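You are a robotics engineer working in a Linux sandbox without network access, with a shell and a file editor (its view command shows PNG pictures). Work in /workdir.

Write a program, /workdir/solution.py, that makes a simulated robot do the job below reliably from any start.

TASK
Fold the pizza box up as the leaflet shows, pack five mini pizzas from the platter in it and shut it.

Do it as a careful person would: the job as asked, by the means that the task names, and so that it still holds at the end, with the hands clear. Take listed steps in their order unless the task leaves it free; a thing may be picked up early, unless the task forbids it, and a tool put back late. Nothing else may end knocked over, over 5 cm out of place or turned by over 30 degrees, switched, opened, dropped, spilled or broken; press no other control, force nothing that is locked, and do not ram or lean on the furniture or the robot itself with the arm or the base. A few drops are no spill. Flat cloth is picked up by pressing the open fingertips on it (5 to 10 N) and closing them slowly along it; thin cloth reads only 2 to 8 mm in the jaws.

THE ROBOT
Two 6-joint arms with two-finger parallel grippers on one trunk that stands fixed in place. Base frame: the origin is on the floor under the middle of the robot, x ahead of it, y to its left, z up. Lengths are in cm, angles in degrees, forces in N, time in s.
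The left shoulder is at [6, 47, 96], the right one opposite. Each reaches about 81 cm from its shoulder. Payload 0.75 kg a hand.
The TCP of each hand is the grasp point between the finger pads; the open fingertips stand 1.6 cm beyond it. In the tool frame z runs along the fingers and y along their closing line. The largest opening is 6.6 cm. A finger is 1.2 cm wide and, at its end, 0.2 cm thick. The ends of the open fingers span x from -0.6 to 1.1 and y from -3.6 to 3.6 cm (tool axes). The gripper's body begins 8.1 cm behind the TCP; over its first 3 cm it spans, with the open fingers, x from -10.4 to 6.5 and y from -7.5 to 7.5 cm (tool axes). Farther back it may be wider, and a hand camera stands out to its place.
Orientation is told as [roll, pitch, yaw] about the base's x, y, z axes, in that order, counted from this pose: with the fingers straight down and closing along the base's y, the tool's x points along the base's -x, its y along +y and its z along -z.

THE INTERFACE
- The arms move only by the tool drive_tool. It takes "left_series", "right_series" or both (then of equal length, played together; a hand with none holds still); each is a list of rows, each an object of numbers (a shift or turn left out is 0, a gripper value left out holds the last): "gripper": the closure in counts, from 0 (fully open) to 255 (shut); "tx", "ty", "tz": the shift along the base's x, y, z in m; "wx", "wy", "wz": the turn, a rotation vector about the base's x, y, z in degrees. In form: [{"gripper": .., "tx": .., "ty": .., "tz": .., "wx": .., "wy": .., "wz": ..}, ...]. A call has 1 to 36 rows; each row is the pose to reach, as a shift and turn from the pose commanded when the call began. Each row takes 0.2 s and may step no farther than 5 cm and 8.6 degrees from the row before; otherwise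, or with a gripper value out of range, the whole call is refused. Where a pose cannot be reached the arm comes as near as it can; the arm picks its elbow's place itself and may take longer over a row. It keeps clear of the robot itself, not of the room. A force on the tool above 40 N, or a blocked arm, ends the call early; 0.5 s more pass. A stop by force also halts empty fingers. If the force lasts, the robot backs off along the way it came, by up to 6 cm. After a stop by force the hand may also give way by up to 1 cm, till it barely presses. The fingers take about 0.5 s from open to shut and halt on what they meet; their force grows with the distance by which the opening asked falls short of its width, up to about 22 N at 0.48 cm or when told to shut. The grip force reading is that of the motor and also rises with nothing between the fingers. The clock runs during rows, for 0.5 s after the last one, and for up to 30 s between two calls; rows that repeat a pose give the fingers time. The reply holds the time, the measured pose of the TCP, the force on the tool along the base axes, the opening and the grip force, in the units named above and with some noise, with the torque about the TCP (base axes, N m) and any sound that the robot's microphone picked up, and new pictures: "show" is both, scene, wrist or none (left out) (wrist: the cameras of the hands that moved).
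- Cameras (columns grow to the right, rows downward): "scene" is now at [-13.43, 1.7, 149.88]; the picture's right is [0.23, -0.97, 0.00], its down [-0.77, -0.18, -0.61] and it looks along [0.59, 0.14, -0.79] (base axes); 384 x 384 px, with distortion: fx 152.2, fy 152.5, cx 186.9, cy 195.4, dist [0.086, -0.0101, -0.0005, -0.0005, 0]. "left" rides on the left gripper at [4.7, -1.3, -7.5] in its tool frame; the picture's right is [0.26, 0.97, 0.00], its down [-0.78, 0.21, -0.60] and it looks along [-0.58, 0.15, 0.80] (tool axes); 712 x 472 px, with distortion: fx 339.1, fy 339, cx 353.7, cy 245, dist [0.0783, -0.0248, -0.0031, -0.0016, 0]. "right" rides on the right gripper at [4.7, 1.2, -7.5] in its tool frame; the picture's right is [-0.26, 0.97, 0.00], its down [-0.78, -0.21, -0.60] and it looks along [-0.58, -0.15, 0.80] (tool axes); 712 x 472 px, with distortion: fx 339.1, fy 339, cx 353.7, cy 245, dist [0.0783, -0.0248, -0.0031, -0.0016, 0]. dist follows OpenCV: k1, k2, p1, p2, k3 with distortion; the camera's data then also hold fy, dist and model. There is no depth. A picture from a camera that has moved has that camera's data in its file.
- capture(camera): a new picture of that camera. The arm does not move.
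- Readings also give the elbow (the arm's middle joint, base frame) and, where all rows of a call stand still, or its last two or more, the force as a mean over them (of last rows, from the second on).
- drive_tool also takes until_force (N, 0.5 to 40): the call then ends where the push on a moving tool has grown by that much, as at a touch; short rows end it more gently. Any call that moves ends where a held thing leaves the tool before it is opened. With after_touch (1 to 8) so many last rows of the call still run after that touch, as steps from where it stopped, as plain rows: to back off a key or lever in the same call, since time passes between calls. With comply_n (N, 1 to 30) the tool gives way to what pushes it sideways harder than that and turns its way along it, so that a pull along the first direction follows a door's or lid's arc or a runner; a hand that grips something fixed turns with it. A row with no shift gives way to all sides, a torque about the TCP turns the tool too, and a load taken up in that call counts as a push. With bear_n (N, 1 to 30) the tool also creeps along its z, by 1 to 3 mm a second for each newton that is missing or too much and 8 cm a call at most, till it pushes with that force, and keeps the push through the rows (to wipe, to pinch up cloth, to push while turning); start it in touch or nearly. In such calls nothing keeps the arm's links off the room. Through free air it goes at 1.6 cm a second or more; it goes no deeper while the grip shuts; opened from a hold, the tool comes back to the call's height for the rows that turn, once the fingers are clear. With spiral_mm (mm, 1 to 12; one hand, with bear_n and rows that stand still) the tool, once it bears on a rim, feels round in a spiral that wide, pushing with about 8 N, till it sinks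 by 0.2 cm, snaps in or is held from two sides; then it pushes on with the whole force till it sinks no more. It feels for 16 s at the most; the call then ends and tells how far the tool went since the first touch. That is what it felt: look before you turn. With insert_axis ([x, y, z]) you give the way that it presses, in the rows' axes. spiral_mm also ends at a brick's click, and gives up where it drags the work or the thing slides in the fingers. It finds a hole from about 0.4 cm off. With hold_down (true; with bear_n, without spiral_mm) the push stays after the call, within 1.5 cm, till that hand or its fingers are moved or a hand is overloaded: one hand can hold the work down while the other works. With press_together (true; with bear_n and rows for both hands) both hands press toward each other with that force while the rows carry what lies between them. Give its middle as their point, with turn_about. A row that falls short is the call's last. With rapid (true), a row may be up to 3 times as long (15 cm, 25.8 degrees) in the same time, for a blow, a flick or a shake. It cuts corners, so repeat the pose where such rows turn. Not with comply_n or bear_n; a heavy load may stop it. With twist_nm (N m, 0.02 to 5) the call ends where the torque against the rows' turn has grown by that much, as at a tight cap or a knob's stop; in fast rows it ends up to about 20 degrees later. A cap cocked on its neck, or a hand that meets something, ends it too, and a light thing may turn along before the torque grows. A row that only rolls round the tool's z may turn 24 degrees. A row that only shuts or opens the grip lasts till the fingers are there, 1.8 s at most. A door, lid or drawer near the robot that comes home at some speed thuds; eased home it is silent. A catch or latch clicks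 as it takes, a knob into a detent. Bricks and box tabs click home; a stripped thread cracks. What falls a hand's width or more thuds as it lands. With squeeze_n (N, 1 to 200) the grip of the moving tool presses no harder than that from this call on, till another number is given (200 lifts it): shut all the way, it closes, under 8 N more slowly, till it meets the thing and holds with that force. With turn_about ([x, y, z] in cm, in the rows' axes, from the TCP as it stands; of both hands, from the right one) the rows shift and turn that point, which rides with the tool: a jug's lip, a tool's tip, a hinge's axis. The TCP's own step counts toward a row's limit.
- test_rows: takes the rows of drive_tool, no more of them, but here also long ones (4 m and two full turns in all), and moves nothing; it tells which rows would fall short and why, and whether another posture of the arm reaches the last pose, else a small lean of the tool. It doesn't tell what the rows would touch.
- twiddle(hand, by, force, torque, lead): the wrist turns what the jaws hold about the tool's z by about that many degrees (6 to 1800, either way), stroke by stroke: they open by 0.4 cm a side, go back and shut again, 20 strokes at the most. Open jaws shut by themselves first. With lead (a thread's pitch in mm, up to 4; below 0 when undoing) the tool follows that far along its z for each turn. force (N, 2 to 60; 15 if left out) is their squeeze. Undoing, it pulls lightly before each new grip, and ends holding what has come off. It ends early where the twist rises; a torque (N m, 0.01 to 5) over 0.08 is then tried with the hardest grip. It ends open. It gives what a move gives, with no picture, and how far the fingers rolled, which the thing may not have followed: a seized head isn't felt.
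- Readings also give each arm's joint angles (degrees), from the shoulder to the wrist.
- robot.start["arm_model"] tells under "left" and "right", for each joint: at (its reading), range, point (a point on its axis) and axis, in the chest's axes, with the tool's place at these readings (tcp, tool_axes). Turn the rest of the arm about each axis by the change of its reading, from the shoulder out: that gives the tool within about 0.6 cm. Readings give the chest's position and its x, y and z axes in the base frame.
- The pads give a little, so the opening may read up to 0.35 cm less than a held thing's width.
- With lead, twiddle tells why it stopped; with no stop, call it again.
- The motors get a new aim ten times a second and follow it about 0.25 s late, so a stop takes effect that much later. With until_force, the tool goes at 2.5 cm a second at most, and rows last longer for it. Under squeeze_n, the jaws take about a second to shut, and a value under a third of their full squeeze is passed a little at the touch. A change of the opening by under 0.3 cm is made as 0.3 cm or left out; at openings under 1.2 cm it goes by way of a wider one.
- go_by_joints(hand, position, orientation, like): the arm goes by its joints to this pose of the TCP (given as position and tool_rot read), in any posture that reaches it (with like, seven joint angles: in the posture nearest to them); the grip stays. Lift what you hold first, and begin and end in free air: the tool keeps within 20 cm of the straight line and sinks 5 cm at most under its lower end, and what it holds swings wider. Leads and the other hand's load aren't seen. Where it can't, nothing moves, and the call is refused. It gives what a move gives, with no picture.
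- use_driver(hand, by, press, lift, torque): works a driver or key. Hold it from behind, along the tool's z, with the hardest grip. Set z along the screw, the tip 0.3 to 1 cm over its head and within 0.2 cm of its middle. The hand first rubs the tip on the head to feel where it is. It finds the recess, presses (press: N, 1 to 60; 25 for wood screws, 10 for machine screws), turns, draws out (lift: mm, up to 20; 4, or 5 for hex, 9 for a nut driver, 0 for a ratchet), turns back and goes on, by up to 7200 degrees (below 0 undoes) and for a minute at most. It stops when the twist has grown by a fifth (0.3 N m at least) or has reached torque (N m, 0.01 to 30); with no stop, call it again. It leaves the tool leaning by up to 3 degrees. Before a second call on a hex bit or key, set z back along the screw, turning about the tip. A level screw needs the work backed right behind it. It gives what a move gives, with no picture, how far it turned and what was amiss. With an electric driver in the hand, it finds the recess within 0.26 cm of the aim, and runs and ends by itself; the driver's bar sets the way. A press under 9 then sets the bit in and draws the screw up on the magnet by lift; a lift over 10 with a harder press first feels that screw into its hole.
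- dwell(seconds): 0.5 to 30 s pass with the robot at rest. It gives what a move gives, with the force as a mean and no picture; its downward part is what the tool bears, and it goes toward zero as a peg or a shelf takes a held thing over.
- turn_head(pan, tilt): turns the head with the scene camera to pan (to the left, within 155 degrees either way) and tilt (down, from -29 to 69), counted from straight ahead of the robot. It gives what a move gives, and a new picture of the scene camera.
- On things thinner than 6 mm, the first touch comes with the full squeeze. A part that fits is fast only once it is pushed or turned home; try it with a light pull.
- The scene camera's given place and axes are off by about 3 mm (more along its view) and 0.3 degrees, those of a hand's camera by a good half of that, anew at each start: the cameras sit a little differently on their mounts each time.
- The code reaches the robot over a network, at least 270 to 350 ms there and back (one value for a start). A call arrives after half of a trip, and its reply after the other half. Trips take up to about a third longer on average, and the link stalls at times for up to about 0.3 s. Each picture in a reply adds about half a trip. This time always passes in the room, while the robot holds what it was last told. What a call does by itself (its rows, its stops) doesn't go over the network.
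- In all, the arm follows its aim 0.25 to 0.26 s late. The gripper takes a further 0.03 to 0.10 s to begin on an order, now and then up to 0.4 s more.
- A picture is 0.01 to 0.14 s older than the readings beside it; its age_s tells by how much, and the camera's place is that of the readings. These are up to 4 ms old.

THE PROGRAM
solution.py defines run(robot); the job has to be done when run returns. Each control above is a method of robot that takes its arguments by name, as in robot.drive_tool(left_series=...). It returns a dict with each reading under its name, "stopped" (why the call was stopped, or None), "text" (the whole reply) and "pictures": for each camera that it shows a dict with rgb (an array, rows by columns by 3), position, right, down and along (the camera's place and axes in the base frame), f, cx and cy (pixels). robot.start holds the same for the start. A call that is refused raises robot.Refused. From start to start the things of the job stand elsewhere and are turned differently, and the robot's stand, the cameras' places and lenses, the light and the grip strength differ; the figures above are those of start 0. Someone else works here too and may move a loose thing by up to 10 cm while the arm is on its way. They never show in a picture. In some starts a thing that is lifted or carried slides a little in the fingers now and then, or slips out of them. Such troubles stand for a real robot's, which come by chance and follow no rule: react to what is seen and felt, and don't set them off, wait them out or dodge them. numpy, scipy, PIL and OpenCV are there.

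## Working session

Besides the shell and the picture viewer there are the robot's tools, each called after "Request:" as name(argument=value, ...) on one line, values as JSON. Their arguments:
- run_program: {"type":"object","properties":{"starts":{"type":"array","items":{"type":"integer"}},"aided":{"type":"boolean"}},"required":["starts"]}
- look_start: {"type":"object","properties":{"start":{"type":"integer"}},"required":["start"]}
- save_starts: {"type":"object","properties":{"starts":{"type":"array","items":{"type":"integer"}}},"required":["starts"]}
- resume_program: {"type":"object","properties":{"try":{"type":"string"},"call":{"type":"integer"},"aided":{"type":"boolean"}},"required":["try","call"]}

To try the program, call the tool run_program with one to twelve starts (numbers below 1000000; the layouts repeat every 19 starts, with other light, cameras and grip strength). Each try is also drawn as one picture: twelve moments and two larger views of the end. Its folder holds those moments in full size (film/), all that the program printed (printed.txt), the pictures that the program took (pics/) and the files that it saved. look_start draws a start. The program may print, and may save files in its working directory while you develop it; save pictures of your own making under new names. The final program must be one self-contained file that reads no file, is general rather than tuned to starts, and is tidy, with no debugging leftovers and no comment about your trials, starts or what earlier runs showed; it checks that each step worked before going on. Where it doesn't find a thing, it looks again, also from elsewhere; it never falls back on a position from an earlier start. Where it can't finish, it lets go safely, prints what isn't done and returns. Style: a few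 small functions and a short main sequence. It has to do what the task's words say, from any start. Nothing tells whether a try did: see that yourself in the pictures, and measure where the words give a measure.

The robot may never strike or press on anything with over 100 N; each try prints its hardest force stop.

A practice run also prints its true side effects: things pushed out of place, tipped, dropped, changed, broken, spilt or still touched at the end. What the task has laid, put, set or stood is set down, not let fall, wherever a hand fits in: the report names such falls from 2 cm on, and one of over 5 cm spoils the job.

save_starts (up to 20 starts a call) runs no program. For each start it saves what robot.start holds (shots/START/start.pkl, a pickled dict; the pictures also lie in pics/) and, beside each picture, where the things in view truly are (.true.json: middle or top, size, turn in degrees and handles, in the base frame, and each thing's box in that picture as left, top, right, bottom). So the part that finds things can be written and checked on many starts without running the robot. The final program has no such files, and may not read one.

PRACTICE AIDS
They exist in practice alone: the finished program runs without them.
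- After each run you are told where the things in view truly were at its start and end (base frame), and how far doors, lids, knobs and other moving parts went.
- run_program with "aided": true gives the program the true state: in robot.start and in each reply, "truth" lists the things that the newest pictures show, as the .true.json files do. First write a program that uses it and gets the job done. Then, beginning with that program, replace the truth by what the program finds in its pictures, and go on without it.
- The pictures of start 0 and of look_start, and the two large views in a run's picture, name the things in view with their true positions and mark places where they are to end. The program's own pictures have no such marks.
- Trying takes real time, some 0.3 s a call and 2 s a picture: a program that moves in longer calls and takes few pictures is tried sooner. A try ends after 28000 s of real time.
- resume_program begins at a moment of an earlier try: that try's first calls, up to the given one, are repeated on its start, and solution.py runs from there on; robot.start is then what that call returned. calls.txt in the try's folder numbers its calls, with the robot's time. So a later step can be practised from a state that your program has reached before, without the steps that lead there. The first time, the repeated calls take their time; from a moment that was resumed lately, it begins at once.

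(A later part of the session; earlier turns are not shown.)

```bash
cd /workdir && wc -l src/* && ls runs | tail -15 && cat dev/mk.sh
```

```text
  300 src/a_arm.py
  362 src/b_see.py
  351 src/c_moves.py
  322 src/d_bench.py
  275 src/e_job.py
 1610 total
062_start25
062_start28
062_start32
062_start34
062_start37
063_start1
063_start10
063_start11
063_start12
063_start16
063_start17
063_start24
063_start28
063_start34
063_start37
#!/bin/bash
# dev/mk.sh [UNTIL-step|-] [run call step]   |  dev/mk.sh plain
cd /workdir
cat src/[a-e]_*.py > solution.py
[ "$1" = plain ] && exit
U=None; [ -n "$1" ] && [ "$1" != - ] && U="'$1'"
R=None; [ -n "$2" ] && R="('$(ls -d /workdir/runs/$2* | tail -1)', $3, '$4')"
{ echo; cat dev/logrobot.py; echo "LIMIT, UNTIL, RESUME = ${LIMIT:-4500}, $U, $R"; cat dev/harness.py; [ -n "$EXTRA" ] && cat $EXTRA; } >> solution.py
python3 -c "import solution" && echo built
```

```bash
cd /workdir && cat src/e_job.py
```

```text
# ---------------------------------------------------------------- the job

def about(angles, spread=10):
    """A guess that creases are near these angles."""
    return {name: (angle, angle - spread, angle + spread) for name, angle in angles.items()}


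SIDES = {'-': -1, '+': 1}
PIZZAS = 5
SPOTS = [(3.9, 4.8), (-3.9, 4.8), (0, 0.1), (3.9, -4.6), (-3.9, -4.6)]
ROLLED = about({'front': 90, 'top': 87, 'inner': 92, 'side-': 90, 'side+': 90, 'front ear-': 90, 'front ear+': 90}, 2)
SPRUNG = {'front': (52, 20, 80), 'top': (57, 10, 80), 'side-': (74, 60, 92), 'side+': (74, 60, 92), 'inner': (50, 0, 70),
          'front ear-': (74, 50, 100), 'front ear+': (74, 50, 100)}
OPEN_LID = [about({'back': back, 'lid': lid, 'flap': 52}, 12) for back, lid in ((50, 52), (74, 64), (24, 4))]


def leans(best):
    return best + np.array([0, 8, -8, 16, -16, 24, 32])


def look_at_flap(bench, arm, name):
    """Look at a flap from both its sides: from one alone, a low flap looks much like a high one."""
    crease, out = flap(name)[:2]
    bench.look(arm, crease, facing=heading(-out if out @ (crease - bench.box.local(arm.shoulder)) > -15 else out))


def nick(bench, arm, name, *also):
    """Leave a flat flap standing a little off the table; also names a crease that may share the bend."""
    def expect(lifted):
        bench.expect({name: (12, 7, 25) if lifted else (0, -3, 20), **{other: (3 * lifted, -2, 10) for other in also}})

    def once(attempt):
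        expect(False)
        bench.begin(arm, (nicking(name, lean, (13, 20, 15, 24)[attempt % 4]) for lean in (0, 4, -4, 10, -10)))
        bench.go_on(arm, 3)
        expect(arm.width > arm.gap + 0.4)

    bench.insist('lift the edge of the ' + name, lambda: bench.box.angles[name] >= 6.5, once, lambda: look_at_flap(bench, arm, name), 9)


def curl(bench, arm, name, least, top, lean):
    """Curl a flap, again and again, till it rests at least so far up."""
    def once(_):
        angle = bench.box.angles[name]
        rest = spring_back(curl_path(FLAPS[name][2], angle, top)[1][-1][2])
        bench.expect({name: (rest, min(angle - 6, 20), rest + 20)})
        bench.do(arm, (curling(name, angle, top, lean) for lean in leans(lean)))

    nick(bench, arm, name)
    bench.insist('fold the ' + name, lambda: bench.box.angles[name] >= least, once, lambda: look_at_flap(bench, arm, name), 8)


def raise_sides(bench):
    """Fold the sides well past upright, as they spring back. The front's edge is lifted first, while nothing is in the way."""
    nick(bench, bench.right, 'inner', 'top')
    bench.park(bench.right)
    curl(bench, bench.left, 'side-', 66, 150, 10)
    curl(bench, bench.left, 'side+', 66, 150, 0)


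def tuck_ear(bench, arm, name, least, top, lean):
    side, end = SIDES[name[-1]], 1 if 'back' in name else -1

    def once(attempt):
        angle, wall, farther = bench.box.angles[name], bench.box.angles['side' + name[-1]], min(top + 8 * attempt, 178)
        bench.hold(bench.other(arm), *((-7, 20, 38) if end > 0 else (6, 18, 37)))
        bench.expect({name: (spring_back(farther), min(angle - 6, 20), 110)})
        bench.do(arm, (tucking_ear(side, end, wall, angle, farther, lean) for lean in leans(lean)))

    bench.insist('tuck the ' + name, lambda: bench.box.angles[name] >= least, once, lambda: bench.look(arm, (side * 7, end * 7, 2), 16, 12))


def tuck_ears(bench):
    tuck_ear(bench, bench.left, 'back ear+', 86, 178, 20)
    tuck_ear(bench, bench.left, 'back ear-', 86, 178, 10)
    bench.park(bench.left, bench.right)
    tuck_ear(bench, bench.right, 'front ear-', 62, 145, 15)
    tuck_ear(bench, bench.right, 'front ear+', 62, 145, 30)


def raise_front(bench):
    def push_over(_):
        bench.hold(bench.left, 6, 18, 37)
        edge = bench.box.point('inner', [0, -20.2, 0]) - flap('front')[0]
        bench.expect({'front': (50, min(bench.box.angles['front'] - 4, 20), 70), 'top': (2, 0, 14)})
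        bench.do(bench.right, (stroking('front', heading([-edge[1], edge[2]]), 115, lean, 20, 6, 0.5) for lean in leans(0)))

    bench.insist('raise the front wall', lambda: bench.box.angles['front'] >= 40, push_over, lambda: bench.look(bench.right, (0, -12, 2), 20, 0), 6)


def roll_front(bench):
    """Roll the inner wall over the front ears. The left hand holds first one side upright, then the other, so that their ears get caught."""
    def clamp(side):
        bench.begin(bench.left, (clamping(side, lean) for lean in leans(25)))
        bench.go_on(bench.left)

    def roll(_):
        angles, bench.rig.heard = bench.box.angles, ''
        bench.expect(SPRUNG)
        clamp(1)
        bench.begin(bench.right, (rolling(angles['front'], angles['top'] + angles['inner'], lean) + seating(lean) for lean in range(0, 30, 4)))
        bench.go_on(bench.right, 2)
        clamp(-1)
        bench.go_on(bench.right)
        if not bench.repeat(bench.right, lambda: 0.6 < bench.right.width < 1.2):
            raise Trouble('the two walls are not together')
        bench.go_on(bench.right)
        bench.finish(bench.left)
        bench.expect(ROLLED, SPRUNG)
        ridge = np.array([-7, bench.box.local(bench.right.pose(bench.right.q)[0])[1] + 0.5, WALL + 0.2])
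        bench.begin(bench.left, (pressing(ridge, jaws(ACROSS, FORWARD, 38, lean)[0], 25, UP * 4 - FORWARD * 12) for lean in (5, 10, 15)))
        bench.go_on(bench.left)
        bench.go_until(bench.right, lambda: 'click' in bench.rig.heard)
        bench.park(bench.left)
        if 'click' in bench.rig.heard:
            bench.expect(ROLLED)

    bench.park(*bench.rig.arms)
    bench.move_box(free_place(bench.overview(), bench.box, PACK_X, 12, 0), 1.5, 8)
    bench.insist('roll the front wall', lambda: bench.box.angles['front'] > 82 and bench.box.angles['inner'] > 80, roll,
                 lambda: bench.look(bench.right, (0, -6, 2), 18, 12))
    bench.park(bench.right)


def raise_lid(bench):
    """Fold the lid's wings and flap while it still lies flat, and bring it up. The flap is left springy: that will hold the lid shut."""
    def lift(_):
        bench.hold(bench.right, -4, 15, 25)
        angle = bench.box.angles['back']
        bench.expect({'back': (21, min(angle - 4, 0), 50)})
        bench.do(bench.left, (raising_lid(angle, lean) for lean in leans(0)))

    curl(bench, bench.left, 'wing+', 88, 178, -15)
    curl(bench, bench.left, 'flap', 48, 113, 5)
    curl(bench, bench.left, 'wing-', 88, 178, 5)
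    bench.insist('raise the lid', lambda: bench.box.angles['back'] >= 12, lift, lambda: bench.look(bench.left, (0, 20, 4), 24))
    bench.park(*bench.rig.arms)


def pizzas_in_box(bench):
    """The places of the packed pizzas in the box's axes, from two views."""
    arm, target, packed = bench.right, np.array([-2.5, -2.5, 0]), []
    for view in bench.look(arm, target, 26, 10), bench.view(arm, target, 24, 10, bench.azimuth(arm, target) + 35):
        for place in map(bench.box.local, find_pizzas(view, bench.box.world([0, 0, CARD + PIZZA_HEIGHT]), 14)):
            if np.abs(place[:2]).max() < 8.5 and all(np.linalg.norm(place - other) > 3 for other in packed):
                packed.append(place)
    return packed


def free_spot(packed):
    """The next place in the box with room for a pizza and the fingers."""
    def room(spot):
        return min([0.3] + [np.linalg.norm(p[:2] - spot - [du, 0]) - need for p in packed for du, need in ((0, 5.4), (-3.1, 3), (3.1, 3))])

    others = [(u, v) for v in np.linspace(5.2, -4.8, 21) for u in np.linspace(4.4, -4.4, 23)]
    return np.array([*max(SPOTS + others, key=room), CARD + PIZZA_HEIGHT / 2])


def next_pizza(bench):
    """The rough place, in the box's axes, of the nearest pizza that is not yet packed."""
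    middle = np.array([42, -18, bench.box.place[2] + PLATTER_HEIGHT + PIZZA_HEIGHT])
    for attempt in range(5):
        if attempt == 1:
            bench.park(bench.right)
        view = bench.overview(attempt) if attempt < 3 else bench.view(bench.right, np.array([0, -20.0 * (attempt - 2), 0]), 30, 5, 20)
        found = [p for p in map(bench.box.local, find_pizzas(view, middle, 36)) if np.abs(p[:2]).max() > 11]
        if found:
            return min(found, key=np.linalg.norm) - UP * PIZZA_HEIGHT / 2
    raise Trouble('no more pizzas to be seen')


def close_sight(bench, source):
    """Go on toward a pizza and see where its middle truly is: on the platter, or lower down on the table. Also gives whether that is exact."""
    arm = bench.right
    picture = bench.go_on(arm)['pictures'][arm.name]
    view, rough = View(picture, *arm.camera(picture, arm.q)), bench.box.world(source)
    for place in sorted(find_pizzas(view, rough + UP * PIZZA_HEIGHT / 2, 12), key=lambda p: np.linalg.norm(p - rough))[:1]:
        ring = place[:2] + 3.6 * np.array([[cos_sin(a) for a in range(0, 360, 10)]])
        tan, _, clear = view.from_above(view.layers, bench.box.place[2] + PLATTER_HEIGHT, ring)[0].T
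        top = bench.box.place[2] + PIZZA_HEIGHT + PLATTER_HEIGHT * (np.median(tan[clear > 0.5]) > view.grey + 0.06)
        place = view.eye + (place - view.eye) * (top - view.eye[2]) / (place[2] - view.eye[2])
        exact = sauce_centre(view, place)
        return bench.box.local(place if exact is None else exact) - UP * PIZZA_HEIGHT / 2, exact is not None
    return None, False


def aim_at_pizza(bench, target):
    """Bring the open fingers just over a pizza, checking on the way that it is where they aim."""
    arm, source = bench.right, None
    for _ in range(7):
        aimed = next_pizza(bench) if source is None else source
        grip = bench.azimuth(arm, aimed) + 20
        bench.begin(arm, (moving_pizza(aimed, pointing(grip, tilt), target, pointing(82, tilt)) for tilt in range(10, 40, 5)))
        for tolerance in (1.2, 0.4):
            source, exact = close_sight(bench, aimed)
            if not exact or np.linalg.norm(source - aimed) > tolerance:
                break
        else:
            return
        bench.todo[arm] = []
    raise Trouble('no clear sight of a pizza')


def pack(bench):
    def one_more(_):
        aim_at_pizza(bench, free_spot(packed))
        for count in (2, 1):
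            bench.go_on(bench.right, count)
            if bench.right.width < 3.5:
                print('The pizza is not in the fingers.')
                return bench.let_go()

    def count():
        packed[:] = pizzas_in_box(bench)

    packed = []
    bench.move_box(bench.home, 1.5, 14)
    bench.insist('pack all the pizzas', lambda: len(packed) >= PIZZAS, one_more, count, 14, False)


def lid_angle(bench):
    return bench.box.angles['back'] + bench.box.angles['lid']


def tuck_lid(bench):
    """Swing the lid over with the left hand; the right takes it on and bends its flap in behind the front wall."""
    left, right, angles = bench.left, bench.right, bench.box.angles
    bench.expect(about({'back': 88, 'lid': 68}), *OPEN_LID)
    bench.begin(right, (pressing(np.array([0, -9.9, WALL]), pointing(85 - more, 55), 10, FORWARD * 10 + UP * 4) for more in (0, 10, 20)))
    bench.go_on(right)
    bench.begin(left, (swinging_lid(angles['back'], angles['lid'], azimuth) for azimuth in (-75, -65, -55)))
    bench.go_on(left)
    bench.finish(right)
    bench.go_on(left)
    bench.look(right, (0, -10, 4), 16, 40)
    bench.expect(about({'back': 88, 'lid': 88, 'flap': 88}), *OPEN_LID)
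    if lid_angle(bench) < 145:
        raise Trouble('the lid has not come over')
    bench.begin(right, (tucking_flap(lid_angle(bench), bench.box.angles['flap'], lean) for lean in leans(3)))
    bench.go_on(right)
    bench.begin(left, (backing(azimuth) for azimuth in (-80, -65)))
    bench.go_on(left)
    bench.finish(right)
    bench.park(left)


def shut(bench):
    """Tuck the lid in and, once it is seen to stay, press it home."""
    def look():
        bench.look(bench.right, (0, -6, 4), 20, 35)

    def once(_):
        if lid_angle(bench) < 162:
            tuck_lid(bench)
            look()
        if lid_angle(bench) >= 162:
            bench.expect(about({'back': 88, 'lid': 94, 'flap': 86}, 6), *OPEN_LID)
            bench.do(bench.right, (pressing(np.array([0, -7, WALL]), pointing(70, tilt), 5) for tilt in (30, 36)))

    bench.insist('shut the lid', lambda: lid_angle(bench) > 174, once, look, 5, False)


STEPS = lay_out, raise_sides, tuck_ears, raise_front, roll_front, raise_lid, pack, shut


def run(robot):
    bench, left_to_do = Bench(robot), list(STEPS)
    try:
        while left_to_do:
            left_to_do[0](bench)
            del left_to_do[0]
        bench.park(*bench.rig.arms)
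    except Trouble as trouble:
        print('Stopped: %s. Not done: %s.' % (trouble, ', '.join(step.__name__.replace('_', ' ') for step in left_to_do) or 'clearing the hands'))
        bench.let_go()
```

```bash
cd /workdir && cat src/c_moves.py
```

```text
# ---------------------------------------------------------------- movements
# A pose is (TCP, tool axes, gap of the jaws, push of the fingertips), in the box's own axes.
# A movement is a list of stages. The hand flies to its first pose and then goes in straight lines.

SKIN = CARD / 2
WALL = 5.1
PIZZA_HEIGHT, PLATTER_HEIGHT = 1.55, 1.2
ROLL_AT = 5.0
PAD_GIVE = 0.008
ACROSS, FORWARD = flat((1, 0)), flat((0, -1))
BETWEEN_TIPS = np.array([0.3, 0, TIP])
FLAPS = {'side-': ((-9.65, 5), FORWARD, 4.8), 'side+': ((9.65, 7), FORWARD, 4.8), 'front': ((0, -10.16), ACROSS, 10.04),
         'inner': ((0, -15.64), ACROSS, 4.56), 'flap': ((0, 34.3), ACROSS, 4.1),
         'wing-': ((-9.2, 26), FORWARD, 3.95), 'wing+': ((9.2, 26), FORWARD, 3.95)}


def stage(*poses, step=1.0, turn=5.0, **options):
    return poses, step, turn, options


def pose(point, axes, spot, gap, push=NO_PUSH):
    """The pose that puts a spot of the tool at a point."""
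    return point - axes @ spot, axes, gap, push


def jaws(out, along, rise, lean):
    """Tool axes that close along out, raised by rise, with the fingers leaning toward along; and the side of the outer finger."""
    (c, s), (lean_c, lean_s) = cos_sin(rise), cos_sin(lean)
    closing, fingers = out * c + UP * s, (out * s - UP * c) * lean_c + along * lean_s
    outer = 1 if np.cross(closing, fingers) @ along < 0 else -1
    return np.array([np.cross(outer * closing, fingers), outer * closing, fingers]).T, outer


def lowest(axes, gap, sides=(-1, 1)):
    """The lowest spot of the fingertips."""
    corners = np.array([(x, side * (gap / 2 + y), TIP) for x in (-0.2, 0.8) for y in (0, 0.25) for side in sides])
    height = corners @ axes[2]
    return corners[height < height.min() + 0.03].mean(0)


def pad(gap, side, lean):
    """The spot at the end of one finger's pad."""
    return BETWEEN_TIPS + [np.clip(lean / 10, -0.5, 0.5), side * gap / 2, 0]


def flap(name):
    """Where a crease is worked, the directions outward and along it, and the length of its flap."""
    crease, along, length = FLAPS[name]
    return flat(crease) + UP * SKIN, flat(PANELS[name][2]), along, length


def wall_axes(out, angle):
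    """The directions up a wall that is folded by angle, and away from its outer face."""
    c, s = cos_sin(angle)
    return out * c + UP * s, out * s - UP * c


def folded(name, point, **angles):
    return Box((0, 0, 0), 0, angles).point(name, point)


def spring_back(angle):
    """About where a crease comes to rest after it was folded so far."""
    return 0.56 * (angle - 10)


def pressing(point, axes, force, away=UP * 8):
    """Press on a point with shut fingers; then leave."""
    def at(shift, push=NO_PUSH):
        return pose(point + shift, axes, lowest(axes, 0), 0, push)

    return [stage(at(UP * 6.5), at(UP * 0.7), at(UP * 0), at(UP * 0, -UP * force)),
            stage(at(UP * 0), at(UP * 0.7), at(away), step=2)]


def dragging(points, axes, force=11):
    """Press open fingertips on the card and slide them, and the card with them, along a row of points."""
    def at(point, lift, push=NO_PUSH):
        return pose(point + UP * (CARD + lift), axes, lowest(axes, OPEN), OPEN, push)

    first, last = points[0], points[-1]
    slide = [at(b, 0, force * (0.6 * unit(b - a) - UP)) for a, b in zip(points, points[1:])]
    return [stage(at(first, 8), at(first, 0.7), at(first, 0), at(first, 0, -UP * force)),
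            stage(*slide, *slide[-1:] * 2, step=1.2),
            stage(at(last, 0, -UP * force), at(last, 0), at(last, 0.7), at(last, 8), step=2)]


def shoving(points, axes):
    """Slide shut fingertips over the table along a row of points, pushing the card's edge ahead of them."""
    def at(point, lift, push=NO_PUSH):
        return pose(point + UP * lift, axes, lowest(axes, 0), 0, push)

    first, last = points[0], points[-1]
    slide = [at(b, 0, 6 * (0.7 * unit(b - a) - UP)) for a, b in zip(points, points[1:])]
    return [stage(at(first, 8), at(first, 0.7), at(first, 0), at(first, 0, -UP * 6)),
            stage(*slide, *slide[-1:] * 2, at(last, 0), at(last - unit(last - points[-2]) * 0.7, 0.5), at(last, 8), step=1.2)]


def nicking(name, lean, squeeze):
    """Break the crease of a flap that lies flat: one fingertip holds the card down, the other pad lifts the edge by friction."""
    crease, out, along, length = flap(name)
    behind = 6.15 - length

    def at(a, press, short=0.0, gap=None, lift=0.0):
        edge = np.array([behind, -SKIN]) + np.dot((length, SKIN), wall_axes(np.array([1, 0, 0]), a))[::2]
        axes, outer = jaws(out, along, heading(edge), lean)
        gap = gap or np.linalg.norm(edge) - 0.1
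        point = crease - out * (behind + 0.1) + UP * (SKIN + lift - PAD_GIVE * press)
        return pose(point, axes, lowest(axes, gap, [-outer]), gap - short, -UP * press - out * np.interp(a, [0, 8], [4, 9]) * (short > 0))

    return [stage(*[at(0, 0, 0, OPEN, lift) for lift in (7, 1, 0)], at(0, 7, 0, OPEN), *[at(0, 7)] * 3),
            stage(*[at(0, press) for press in (13, 19, 24)], *[at(a, 24, 1.3) for a in (0, 0, 0, 1.5, 3, 4.5)], squeeze_n=10),
            stage(*[at(a, 24, 1.3) for a in steps(4.5, 40, 2)], squeeze_n=squeeze),
            stage(at(40, 10, 1.3)),
            stage(*[at(40, 6, 0, OPEN)] * 3, at(40, 0, 0, OPEN, 0.5), at(40, 0, 0, OPEN, 6), squeeze_n=200)]


def curl_path(length, angle, top, steepest=36):
    """One fingertip stays on the card behind a crease while the other pad sweeps the flap up to top.

    Gives how far behind the crease, and the rise of the closing line, the gap and the flap's angle along the way.
    """
    def face(radius, a):
        c, s = cos_sin(a)
        return np.array([behind + radius * c + SKIN * s, radius * s - SKIN * c - SKIN])

    def rise_for(edge, depth):
        return heading(edge) - np.degrees(np.arcsin(min(depth / np.linalg.norm(edge), 1)))

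    behind = min(6.15 - length * cos_sin(angle)[0] - SKIN * cos_sin(angle)[1], length + 0.5)
    rise = max(-2.5, rise_for(face(length, angle), max(length - behind * cos_sin(steepest)[1], 0.8)))
    depth, path, radius = face(length, angle) @ cos_sin(rise + 90), [], None
    for a in np.arange(angle, top + 0.5, 4):
        if radius is None:
            rise = max(rise, rise_for(face(length, a), depth))
            if rise > steepest and a - steepest < 58:
                break
            rise = min(rise, steepest)
            gap = face(length, a) @ cos_sin(rise)
            radius = behind * cos_sin(rise)[1] if a - rise > 90 else None
        if radius is not None:
            rise, gap = heading(face(radius, a)), np.linalg.norm(face(radius, a))
            if face(length, a) @ cos_sin(rise) < 0.3:
                break
        path.append((rise, gap, a))
    return behind, path


def curling(name, angle, top, lean):
    """Fold a flap farther with one hand, which holds the card down as it does so."""
    crease, out, along, length = flap(name)
    behind, path = curl_path(length, max(angle, 0), top)

    def at(rise, gap, lift=0.0, press=0.0, squeeze=0.0):
        axes, outer = jaws(out, along, rise, lean)
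        return pose(crease - out * (behind + 0.1) + UP * (SKIN + lift), axes, lowest(axes, gap, [-outer]), gap - squeeze,
                    -UP * press - out * 5 * (squeeze > 0))

    first, (last, gap, end) = path[0][0], path[-1]
    sweep = [at(rise, gap - 0.1, 0, 28, 0.8 if a - rise < 45 else 0.35) for rise, gap, a in path]
    leave = max(last, 22) if end - last > 90 else last
    return [stage(at(first, OPEN, 7), at(first, OPEN, 1), at(first, OPEN), at(first, OPEN, 0, 7), *[at(first, path[0][1] - 0.1, 0, 7)] * 3),
            stage(at(first, path[0][1] - 0.1, 0, 28), *sweep[:1] * 3, squeeze_n=10),
            stage(*sweep[1:], squeeze_n=10 if path[0][2] - first < 45 else 200),
            stage(*[at(r, g, 0, 6) for r, g in np.linspace((last, gap), (leave, OPEN), 5)], at(leave, OPEN, 0.5), at(leave, OPEN, 6), squeeze_n=200)]


def stroking(name, angle, top, lean, slant=5, preload=6, stiffness=1.0):
    """Get one pad under the raised edge of a wall, and push the wall over to top."""
    crease, out, along, length = flap(name)
    axes, outer = jaws(out, along, -slant, lean)

    def at(point, push=NO_PUSH):
        return pose(point, axes, pad(OPEN, outer, lean), OPEN, push)

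    def edge(a):
        return crease + np.dot((length, SKIN), wall_axes(out, a))

    def tip(a):
        depth = np.interp(a, [50, 85], [min(edge(angle)[2] - 0.05, 1.2), 1.2])
        return edge(a) - depth * (UP + out * np.tan(np.radians(slant)) if a < 90 - slant else wall_axes(out, a)[0])

    def pushing(a):
        amounts = np.interp(a, [35, 70], [preload, 0]), stiffness * np.interp(a - angle, [0, 15, 145], [0, 3.5, 10])
        return at(tip(a), -np.dot(amounts, wall_axes(out, a)))

    near = tip(angle) + out * 0.7
    back = [tip(a) + wall_axes(out, a)[1] * 0.3 for a in np.linspace(top, max(spring_back(top) - 11, 60), 5)[1:]]
    return [stage(at(flat(near) + UP * (near[2] + 7)), at(near + UP), at(near), at(tip(angle)), *[pushing(angle)] * 2),
            stage(*map(pushing, (angle + 2, *steps(angle + 2, top, 8), top))),
            stage(*map(at, back), at(back[-1] + UP * 5), step=1.5)]


def tucking_ear(side, end, wall, angle, top, lean):
    """Swing the ear at one end of a raised side inward with one fingertip; the other finger stays outside the side."""
    up_wall, off_wall = wall_axes(ACROSS * side, wall)
    ahead = -FORWARD * end
    crease = np.array([side * 9.65, end * 9.83, SKIN]) + up_wall * 2.7
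    axes, outer = jaws(ACROSS * side, -ahead, 0, lean)

    def at(a, off=0.0, lift=0.0):
        c, s = cos_sin(a)
        off += SKIN + np.interp(a, [0, 60, 90, 140], [0.9, 0.8, 0.5, 0.25])
        point = crease + (ahead * c - off_wall * s) * 3.9 + (ahead * s + off_wall * c) * off
        gap = np.clip((crease - point) @ off_wall + 0.7, 0, OPEN)
        return pose(point + UP * lift, axes, pad(gap, -outer, 0), gap)

    rest = top / 2 - 5
    return [stage(at(angle, 1, 5), at(angle, 1)),
            stage(at(angle), *map(at, steps(angle, top, 10)), at(top), at(top)),
            stage(*[at(a, 0.3) for a in steps(top, rest, 20)], at(rest, 0.5, 5), step=1.5)]


def clamping(side, lean):
    """Grip a side, pause while its ear springs forward, and hold it a little past upright; then let it go."""
    def at(out, height, gap, wall=88, press=0):
        return pose([side * (9.65 + out), 4, height], jaws(ACROSS * side, FORWARD, wall - 90, lean)[0], BETWEEN_TIPS, gap, -UP * press)

    return [stage(at(0.8, 8, 5), at(0.8, 1.3, 5), at(0.4, 1.3, 3), at(0.1, 1.3, 1.5), *[at(0.05, 1.3, 0)] * 6,
                  *[at(0, 1.3, 0, 90)] * 3, at(-0.05, 1.3, 0, 92.5, 6)),
            stage(at(0, 1.3, 0, 90), at(0, 1.3, 2), *[at(0.75, 1.3, 5)] * 2, at(0.75, 8.3, 5), step=1.5)]


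def rolling(wall, roll, lean):
    """Stand the front wall up and fold its inner part level over the ears; then crease the narrow top hard, and go on down.

    A wall that was rolled before and has sprung back is stood up with the outer finger.
    """
    def over(wall, roll, slant, lever=3.56, force=5.0, off=None, shift=NO_PUSH):
        off, top = np.interp(roll, [0, 100], [0.3, 0]) if off is None else off, min(max(roll / 2, roll - 12), 96)
        point = folded('inner', [ROLL_AT, -15.64 - lever, -SKIN - off], front=wall, top=top, inner=roll - top)
        axes, outer = jaws(FORWARD, ACROSS, -slant, lean)
        clear = np.interp(roll, [82, 84], [0.25, 0]) - (point - flap('front')[0]) @ wall_axes(FORWARD, wall)[1]
        gap = np.clip(clear / cos_sin(wall + slant)[1], np.interp(wall, [50, 80], [0, 4.4]) if roll < 83 else 0, OPEN)
        return pose(point + shift, axes, pad(gap, -outer, lean), gap, -wall_axes(FORWARD, wall + roll)[1] * force)

    def standing(a, shift=NO_PUSH):
        if roll < 50:
            return over(a, roll, 27, np.interp(wall - a, [0, 20], [3.56, 2.8]), 2, 0.4, shift)
        axes, outer = jaws(FORWARD, ACROSS, -40, lean)
        return pose(folded('front', [ROLL_AT, -13.7, -SKIN], front=a) + shift, axes, pad(OPEN, outer, lean), OPEN)

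    inward = [over(90, 84, 27, lever) for lever in steps(3.56, 1.6, 0.35)]
    outward = [over(90, *way) for way in np.linspace((108, 25, 1.6, 9), (130, 15, 3.5, 5), 7)]
    return [stage(*[standing(wall - 20, FORWARD * 3.5 + UP * lift) for lift in (5, 0)], *map(standing, np.linspace(wall - 20, 88, 4))),
            stage(*[over(88, a, 27) for a in (25, 40, 55, 70) if a > roll], over(88, 82, 27), step=0.6),
            stage(*inward, *[over(90, a, 26, 1.6, 10) for a in (*steps(84, 108, 4), 108, 108)], *outward, step=0.6)]


def seating(lean):
    """Pinch the front's two walls together, which drags the tabs over the base; then ease the grip and draw the walls down.

    Too hard a grip binds the inner wall on the ears and too light a one leaves the tabs beside their slots, so there are several tries.
    """
    def astride(height, slant=0, span=1, gap=0, press=0):
        axes, outer = jaws(FORWARD, ACROSS, -slant, lean)
        point = [ROLL_AT, -10.2 + (5 - height) * np.tan(np.radians(min(slant, 0))), height]
        return pose(point, axes, pad(span, outer, lean), gap, -UP * press)

    stages = []
    for height, grip in ((2.6, 12), (2.3, 9), (3.0, 15), (2.3, 7)):
        pinch = (1.7, 5, 3, 3), (1.6, -12, 3.2, 3.2), (1.6, -12, 3, 0), (1.9, -6, 2.2, 0), (height,)
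        push = np.linspace((height, 0), (height, 18), 12), np.linspace((height, 18), (height - 0.4, 18), 20)
        stages += [stage(*[astride(*p) for p in pinch for _ in range(4)], step=0.4, turn=3, squeeze_n=200),
                   stage(*[astride(height)] * 3, squeeze_n=grip),
                   stage(*[astride(h, press=force) for h, force in np.vstack(push)])]
    return stages + [stage(astride(2.2), *[astride(2.2, 0, 1.6, 3)] * 3, astride(8, 0, 1.6, 3), squeeze_n=200)]


def raising_lid(angle, lean, top=85):
    """Take the lid by its near wing, bring it upright to break the crease of the back wall, and ease it back."""
    def at(a, gap, shift=NO_PUSH):
        axes, _ = jaws(-ACROSS, FORWARD, 0, lean - np.interp(a, [20, 85], [0, 28]))
        return pose(folded('lid', [-9.15, 27, 2.2], back=a) + shift, axes, [0.3, 0, 1.0], gap)

    rest = top / 2 - 5
    return [stage(at(angle, 3.5, UP * 6), at(angle, 3.5)),
            stage(*[at(angle, 0)] * 5, squeeze_n=10),
            stage(*[at(a, 0) for a in (*steps(angle, top, 7), top, top, *steps(top, rest, 9))], step=1.5),
            stage(*[at(rest, 3)] * 3, at(rest, 3, FORWARD * 5 + UP * 6), step=1.5, squeeze_n=200)]


def swinging_lid(back, lid, azimuth):
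    """Push the lid up from behind with shut fingers, then over to 158 degrees; then leave.

    Its wings only enter when the back wall stands, so a lid that was bent before is pushed by that wall first.
    """
    def at(name, v, wall, total, behind=0.0, lift=0.0, force=0):
        point = folded(name, [np.interp(total, [90, 120], [0, -3]), v, -0.2], back=wall, lid=total - wall)
        return pose(point + [0, behind, lift], pointing(azimuth, 40), [np.interp(total, [100, 140], [-0.2, 0.8]), 0, TIP], 0, FORWARD * force)

    def by_lid(total, *shift):
        return at('lid', np.interp(total, [60, 120], [32.8, 30.5]), min(total - lid, 86), total, *shift)

    if lid < 25:
        rising = [by_lid(back + lid, *shift) for shift in ((5, 4), (4, -1.5), (0.5, -1))] + [by_lid(a) for a in steps(back + lid, 130, 5)]
    else:
        rising = ([at('back', 14.2, back, back, *shift) for shift in ((9, 9), (2.5, 0))]
                  + [at('back', 14.2, a, 90, force=(a - back) / 8) for a in (back, *steps(back, 90, 6), 90)]
                  + [at('lid', v, 90, total, force=force) for v, total, force in ((15.5, 144, 4), (18, 146, 3), (24, 148, 1), (30.5, 150, 0))])
    return [stage(*rising, step=1.5 if lid < 25 else 0.7), stage(*map(by_lid, steps(130 if lid < 25 else 150, 158, 5)), step=1.5),
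            stage(by_lid(158, 3, 3), step=1.5)]


def backing(azimuth):
    """Set shut fingers behind the back wall, so that the box cannot slide; then leave."""
    def at(v, height):
        return pose([0, v, height], pointing(azimuth, 8), [-0.25, 0, TIP], 0)

    return [stage(at(15, 10), at(12, 3.6), at(10.3, 3.6)), stage(at(13, 4), at(14, 12), step=1.5)]


def tucking_flap(start, angle, lean):
    """Hold the half shut lid down with the upper finger; then bend its flap with the lower pad, and lower it in behind the front wall."""
    lever, span = 2.6, 4.5

    def rise_for(total, a):
        return np.degrees(np.arcsin((lever * cos_sin(a)[1] + SKIN) / span)) + total - 180

    def holding(total, rise, gap, back=0.0, lift=0.0):
        axes, upper = jaws(-FORWARD, ACROSS, rise, lean)
        return pose(folded('lid', [0, 32.3, -SKIN], back=88, lid=total - 88) + UP * lift - axes[:, 2] * back, axes, pad(gap, upper, lean), gap)

    def bending(total, a, force, shift=NO_PUSH):
        axes, upper = jaws(-FORWARD, ACROSS, rise_for(total, a), lean)
        point = folded('flap', [0, 34.3 + lever, -SKIN], back=88, lid=total - 88, flap=a)
        return pose(point + shift, axes, pad(span, -upper, lean), span, -FORWARD * force)

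    way = (160, angle, 0), (160, 75, 1), (160, 90, 2.5), (161, 104, 4), (166, 105, 4), (170, 105, 4), (172.5, 102, 3), (172.5, 75, 0)
    return [stage(holding(start, 40, OPEN, 9), holding(start, 40, OPEN, 0.5, 0.5), *[holding(160, 40, OPEN)] * 2),
            stage(*[holding(160, rise, OPEN) for rise in steps(40, rise_for(160, angle), 5)], *[bending(*w) for w in way for _ in range(3)], step=0.3, turn=3),
            stage(bending(172.5, 75, 0, FORWARD * 3 + UP * 5), step=1.5)]


def moving_pizza(source, grip, target, release):
    """Near a pizza with two halts for a picture and take it by its rim; carry it low to the box, just over the wall, and set it down."""
    def at(middle, axes, gap, height=None):
        return pose(middle if height is None else flat(middle) + UP * height, axes, [0.3, 0, 1.35], gap)

    low, high = PLATTER_HEIGHT + PIZZA_HEIGHT + 0.9, WALL + 2
    before_wall = min((p for p in np.linspace(source, target, 40) if np.abs(p[:2]).max() > 15), key=np.linalg.norm, default=source)
    return [stage(at(source, grip, OPEN, high), show='wrist'),
            stage(at(source, grip, OPEN, low), show='wrist'),
            stage(at(source, grip, OPEN), step=0.25, until_force=4.5),
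            stage(*[at(source, grip, 0)] * 6, squeeze_n=4.5),
            stage(at(source, grip, 0, low + 0.4), at(before_wall, grip, 0, low + 0.4), *[at(before_wall, grip, 0, high)] * 2,
                  at(target, release, 0, high), step=2),
            stage(at(target, release, 0, target[2] + 1), *[at(target, release, 0)] * 2, step=1.5),
            stage(*[at(target, release, 6)] * 3, at(target, release, 6, high + 2), step=1.5, squeeze_n=200)]
```

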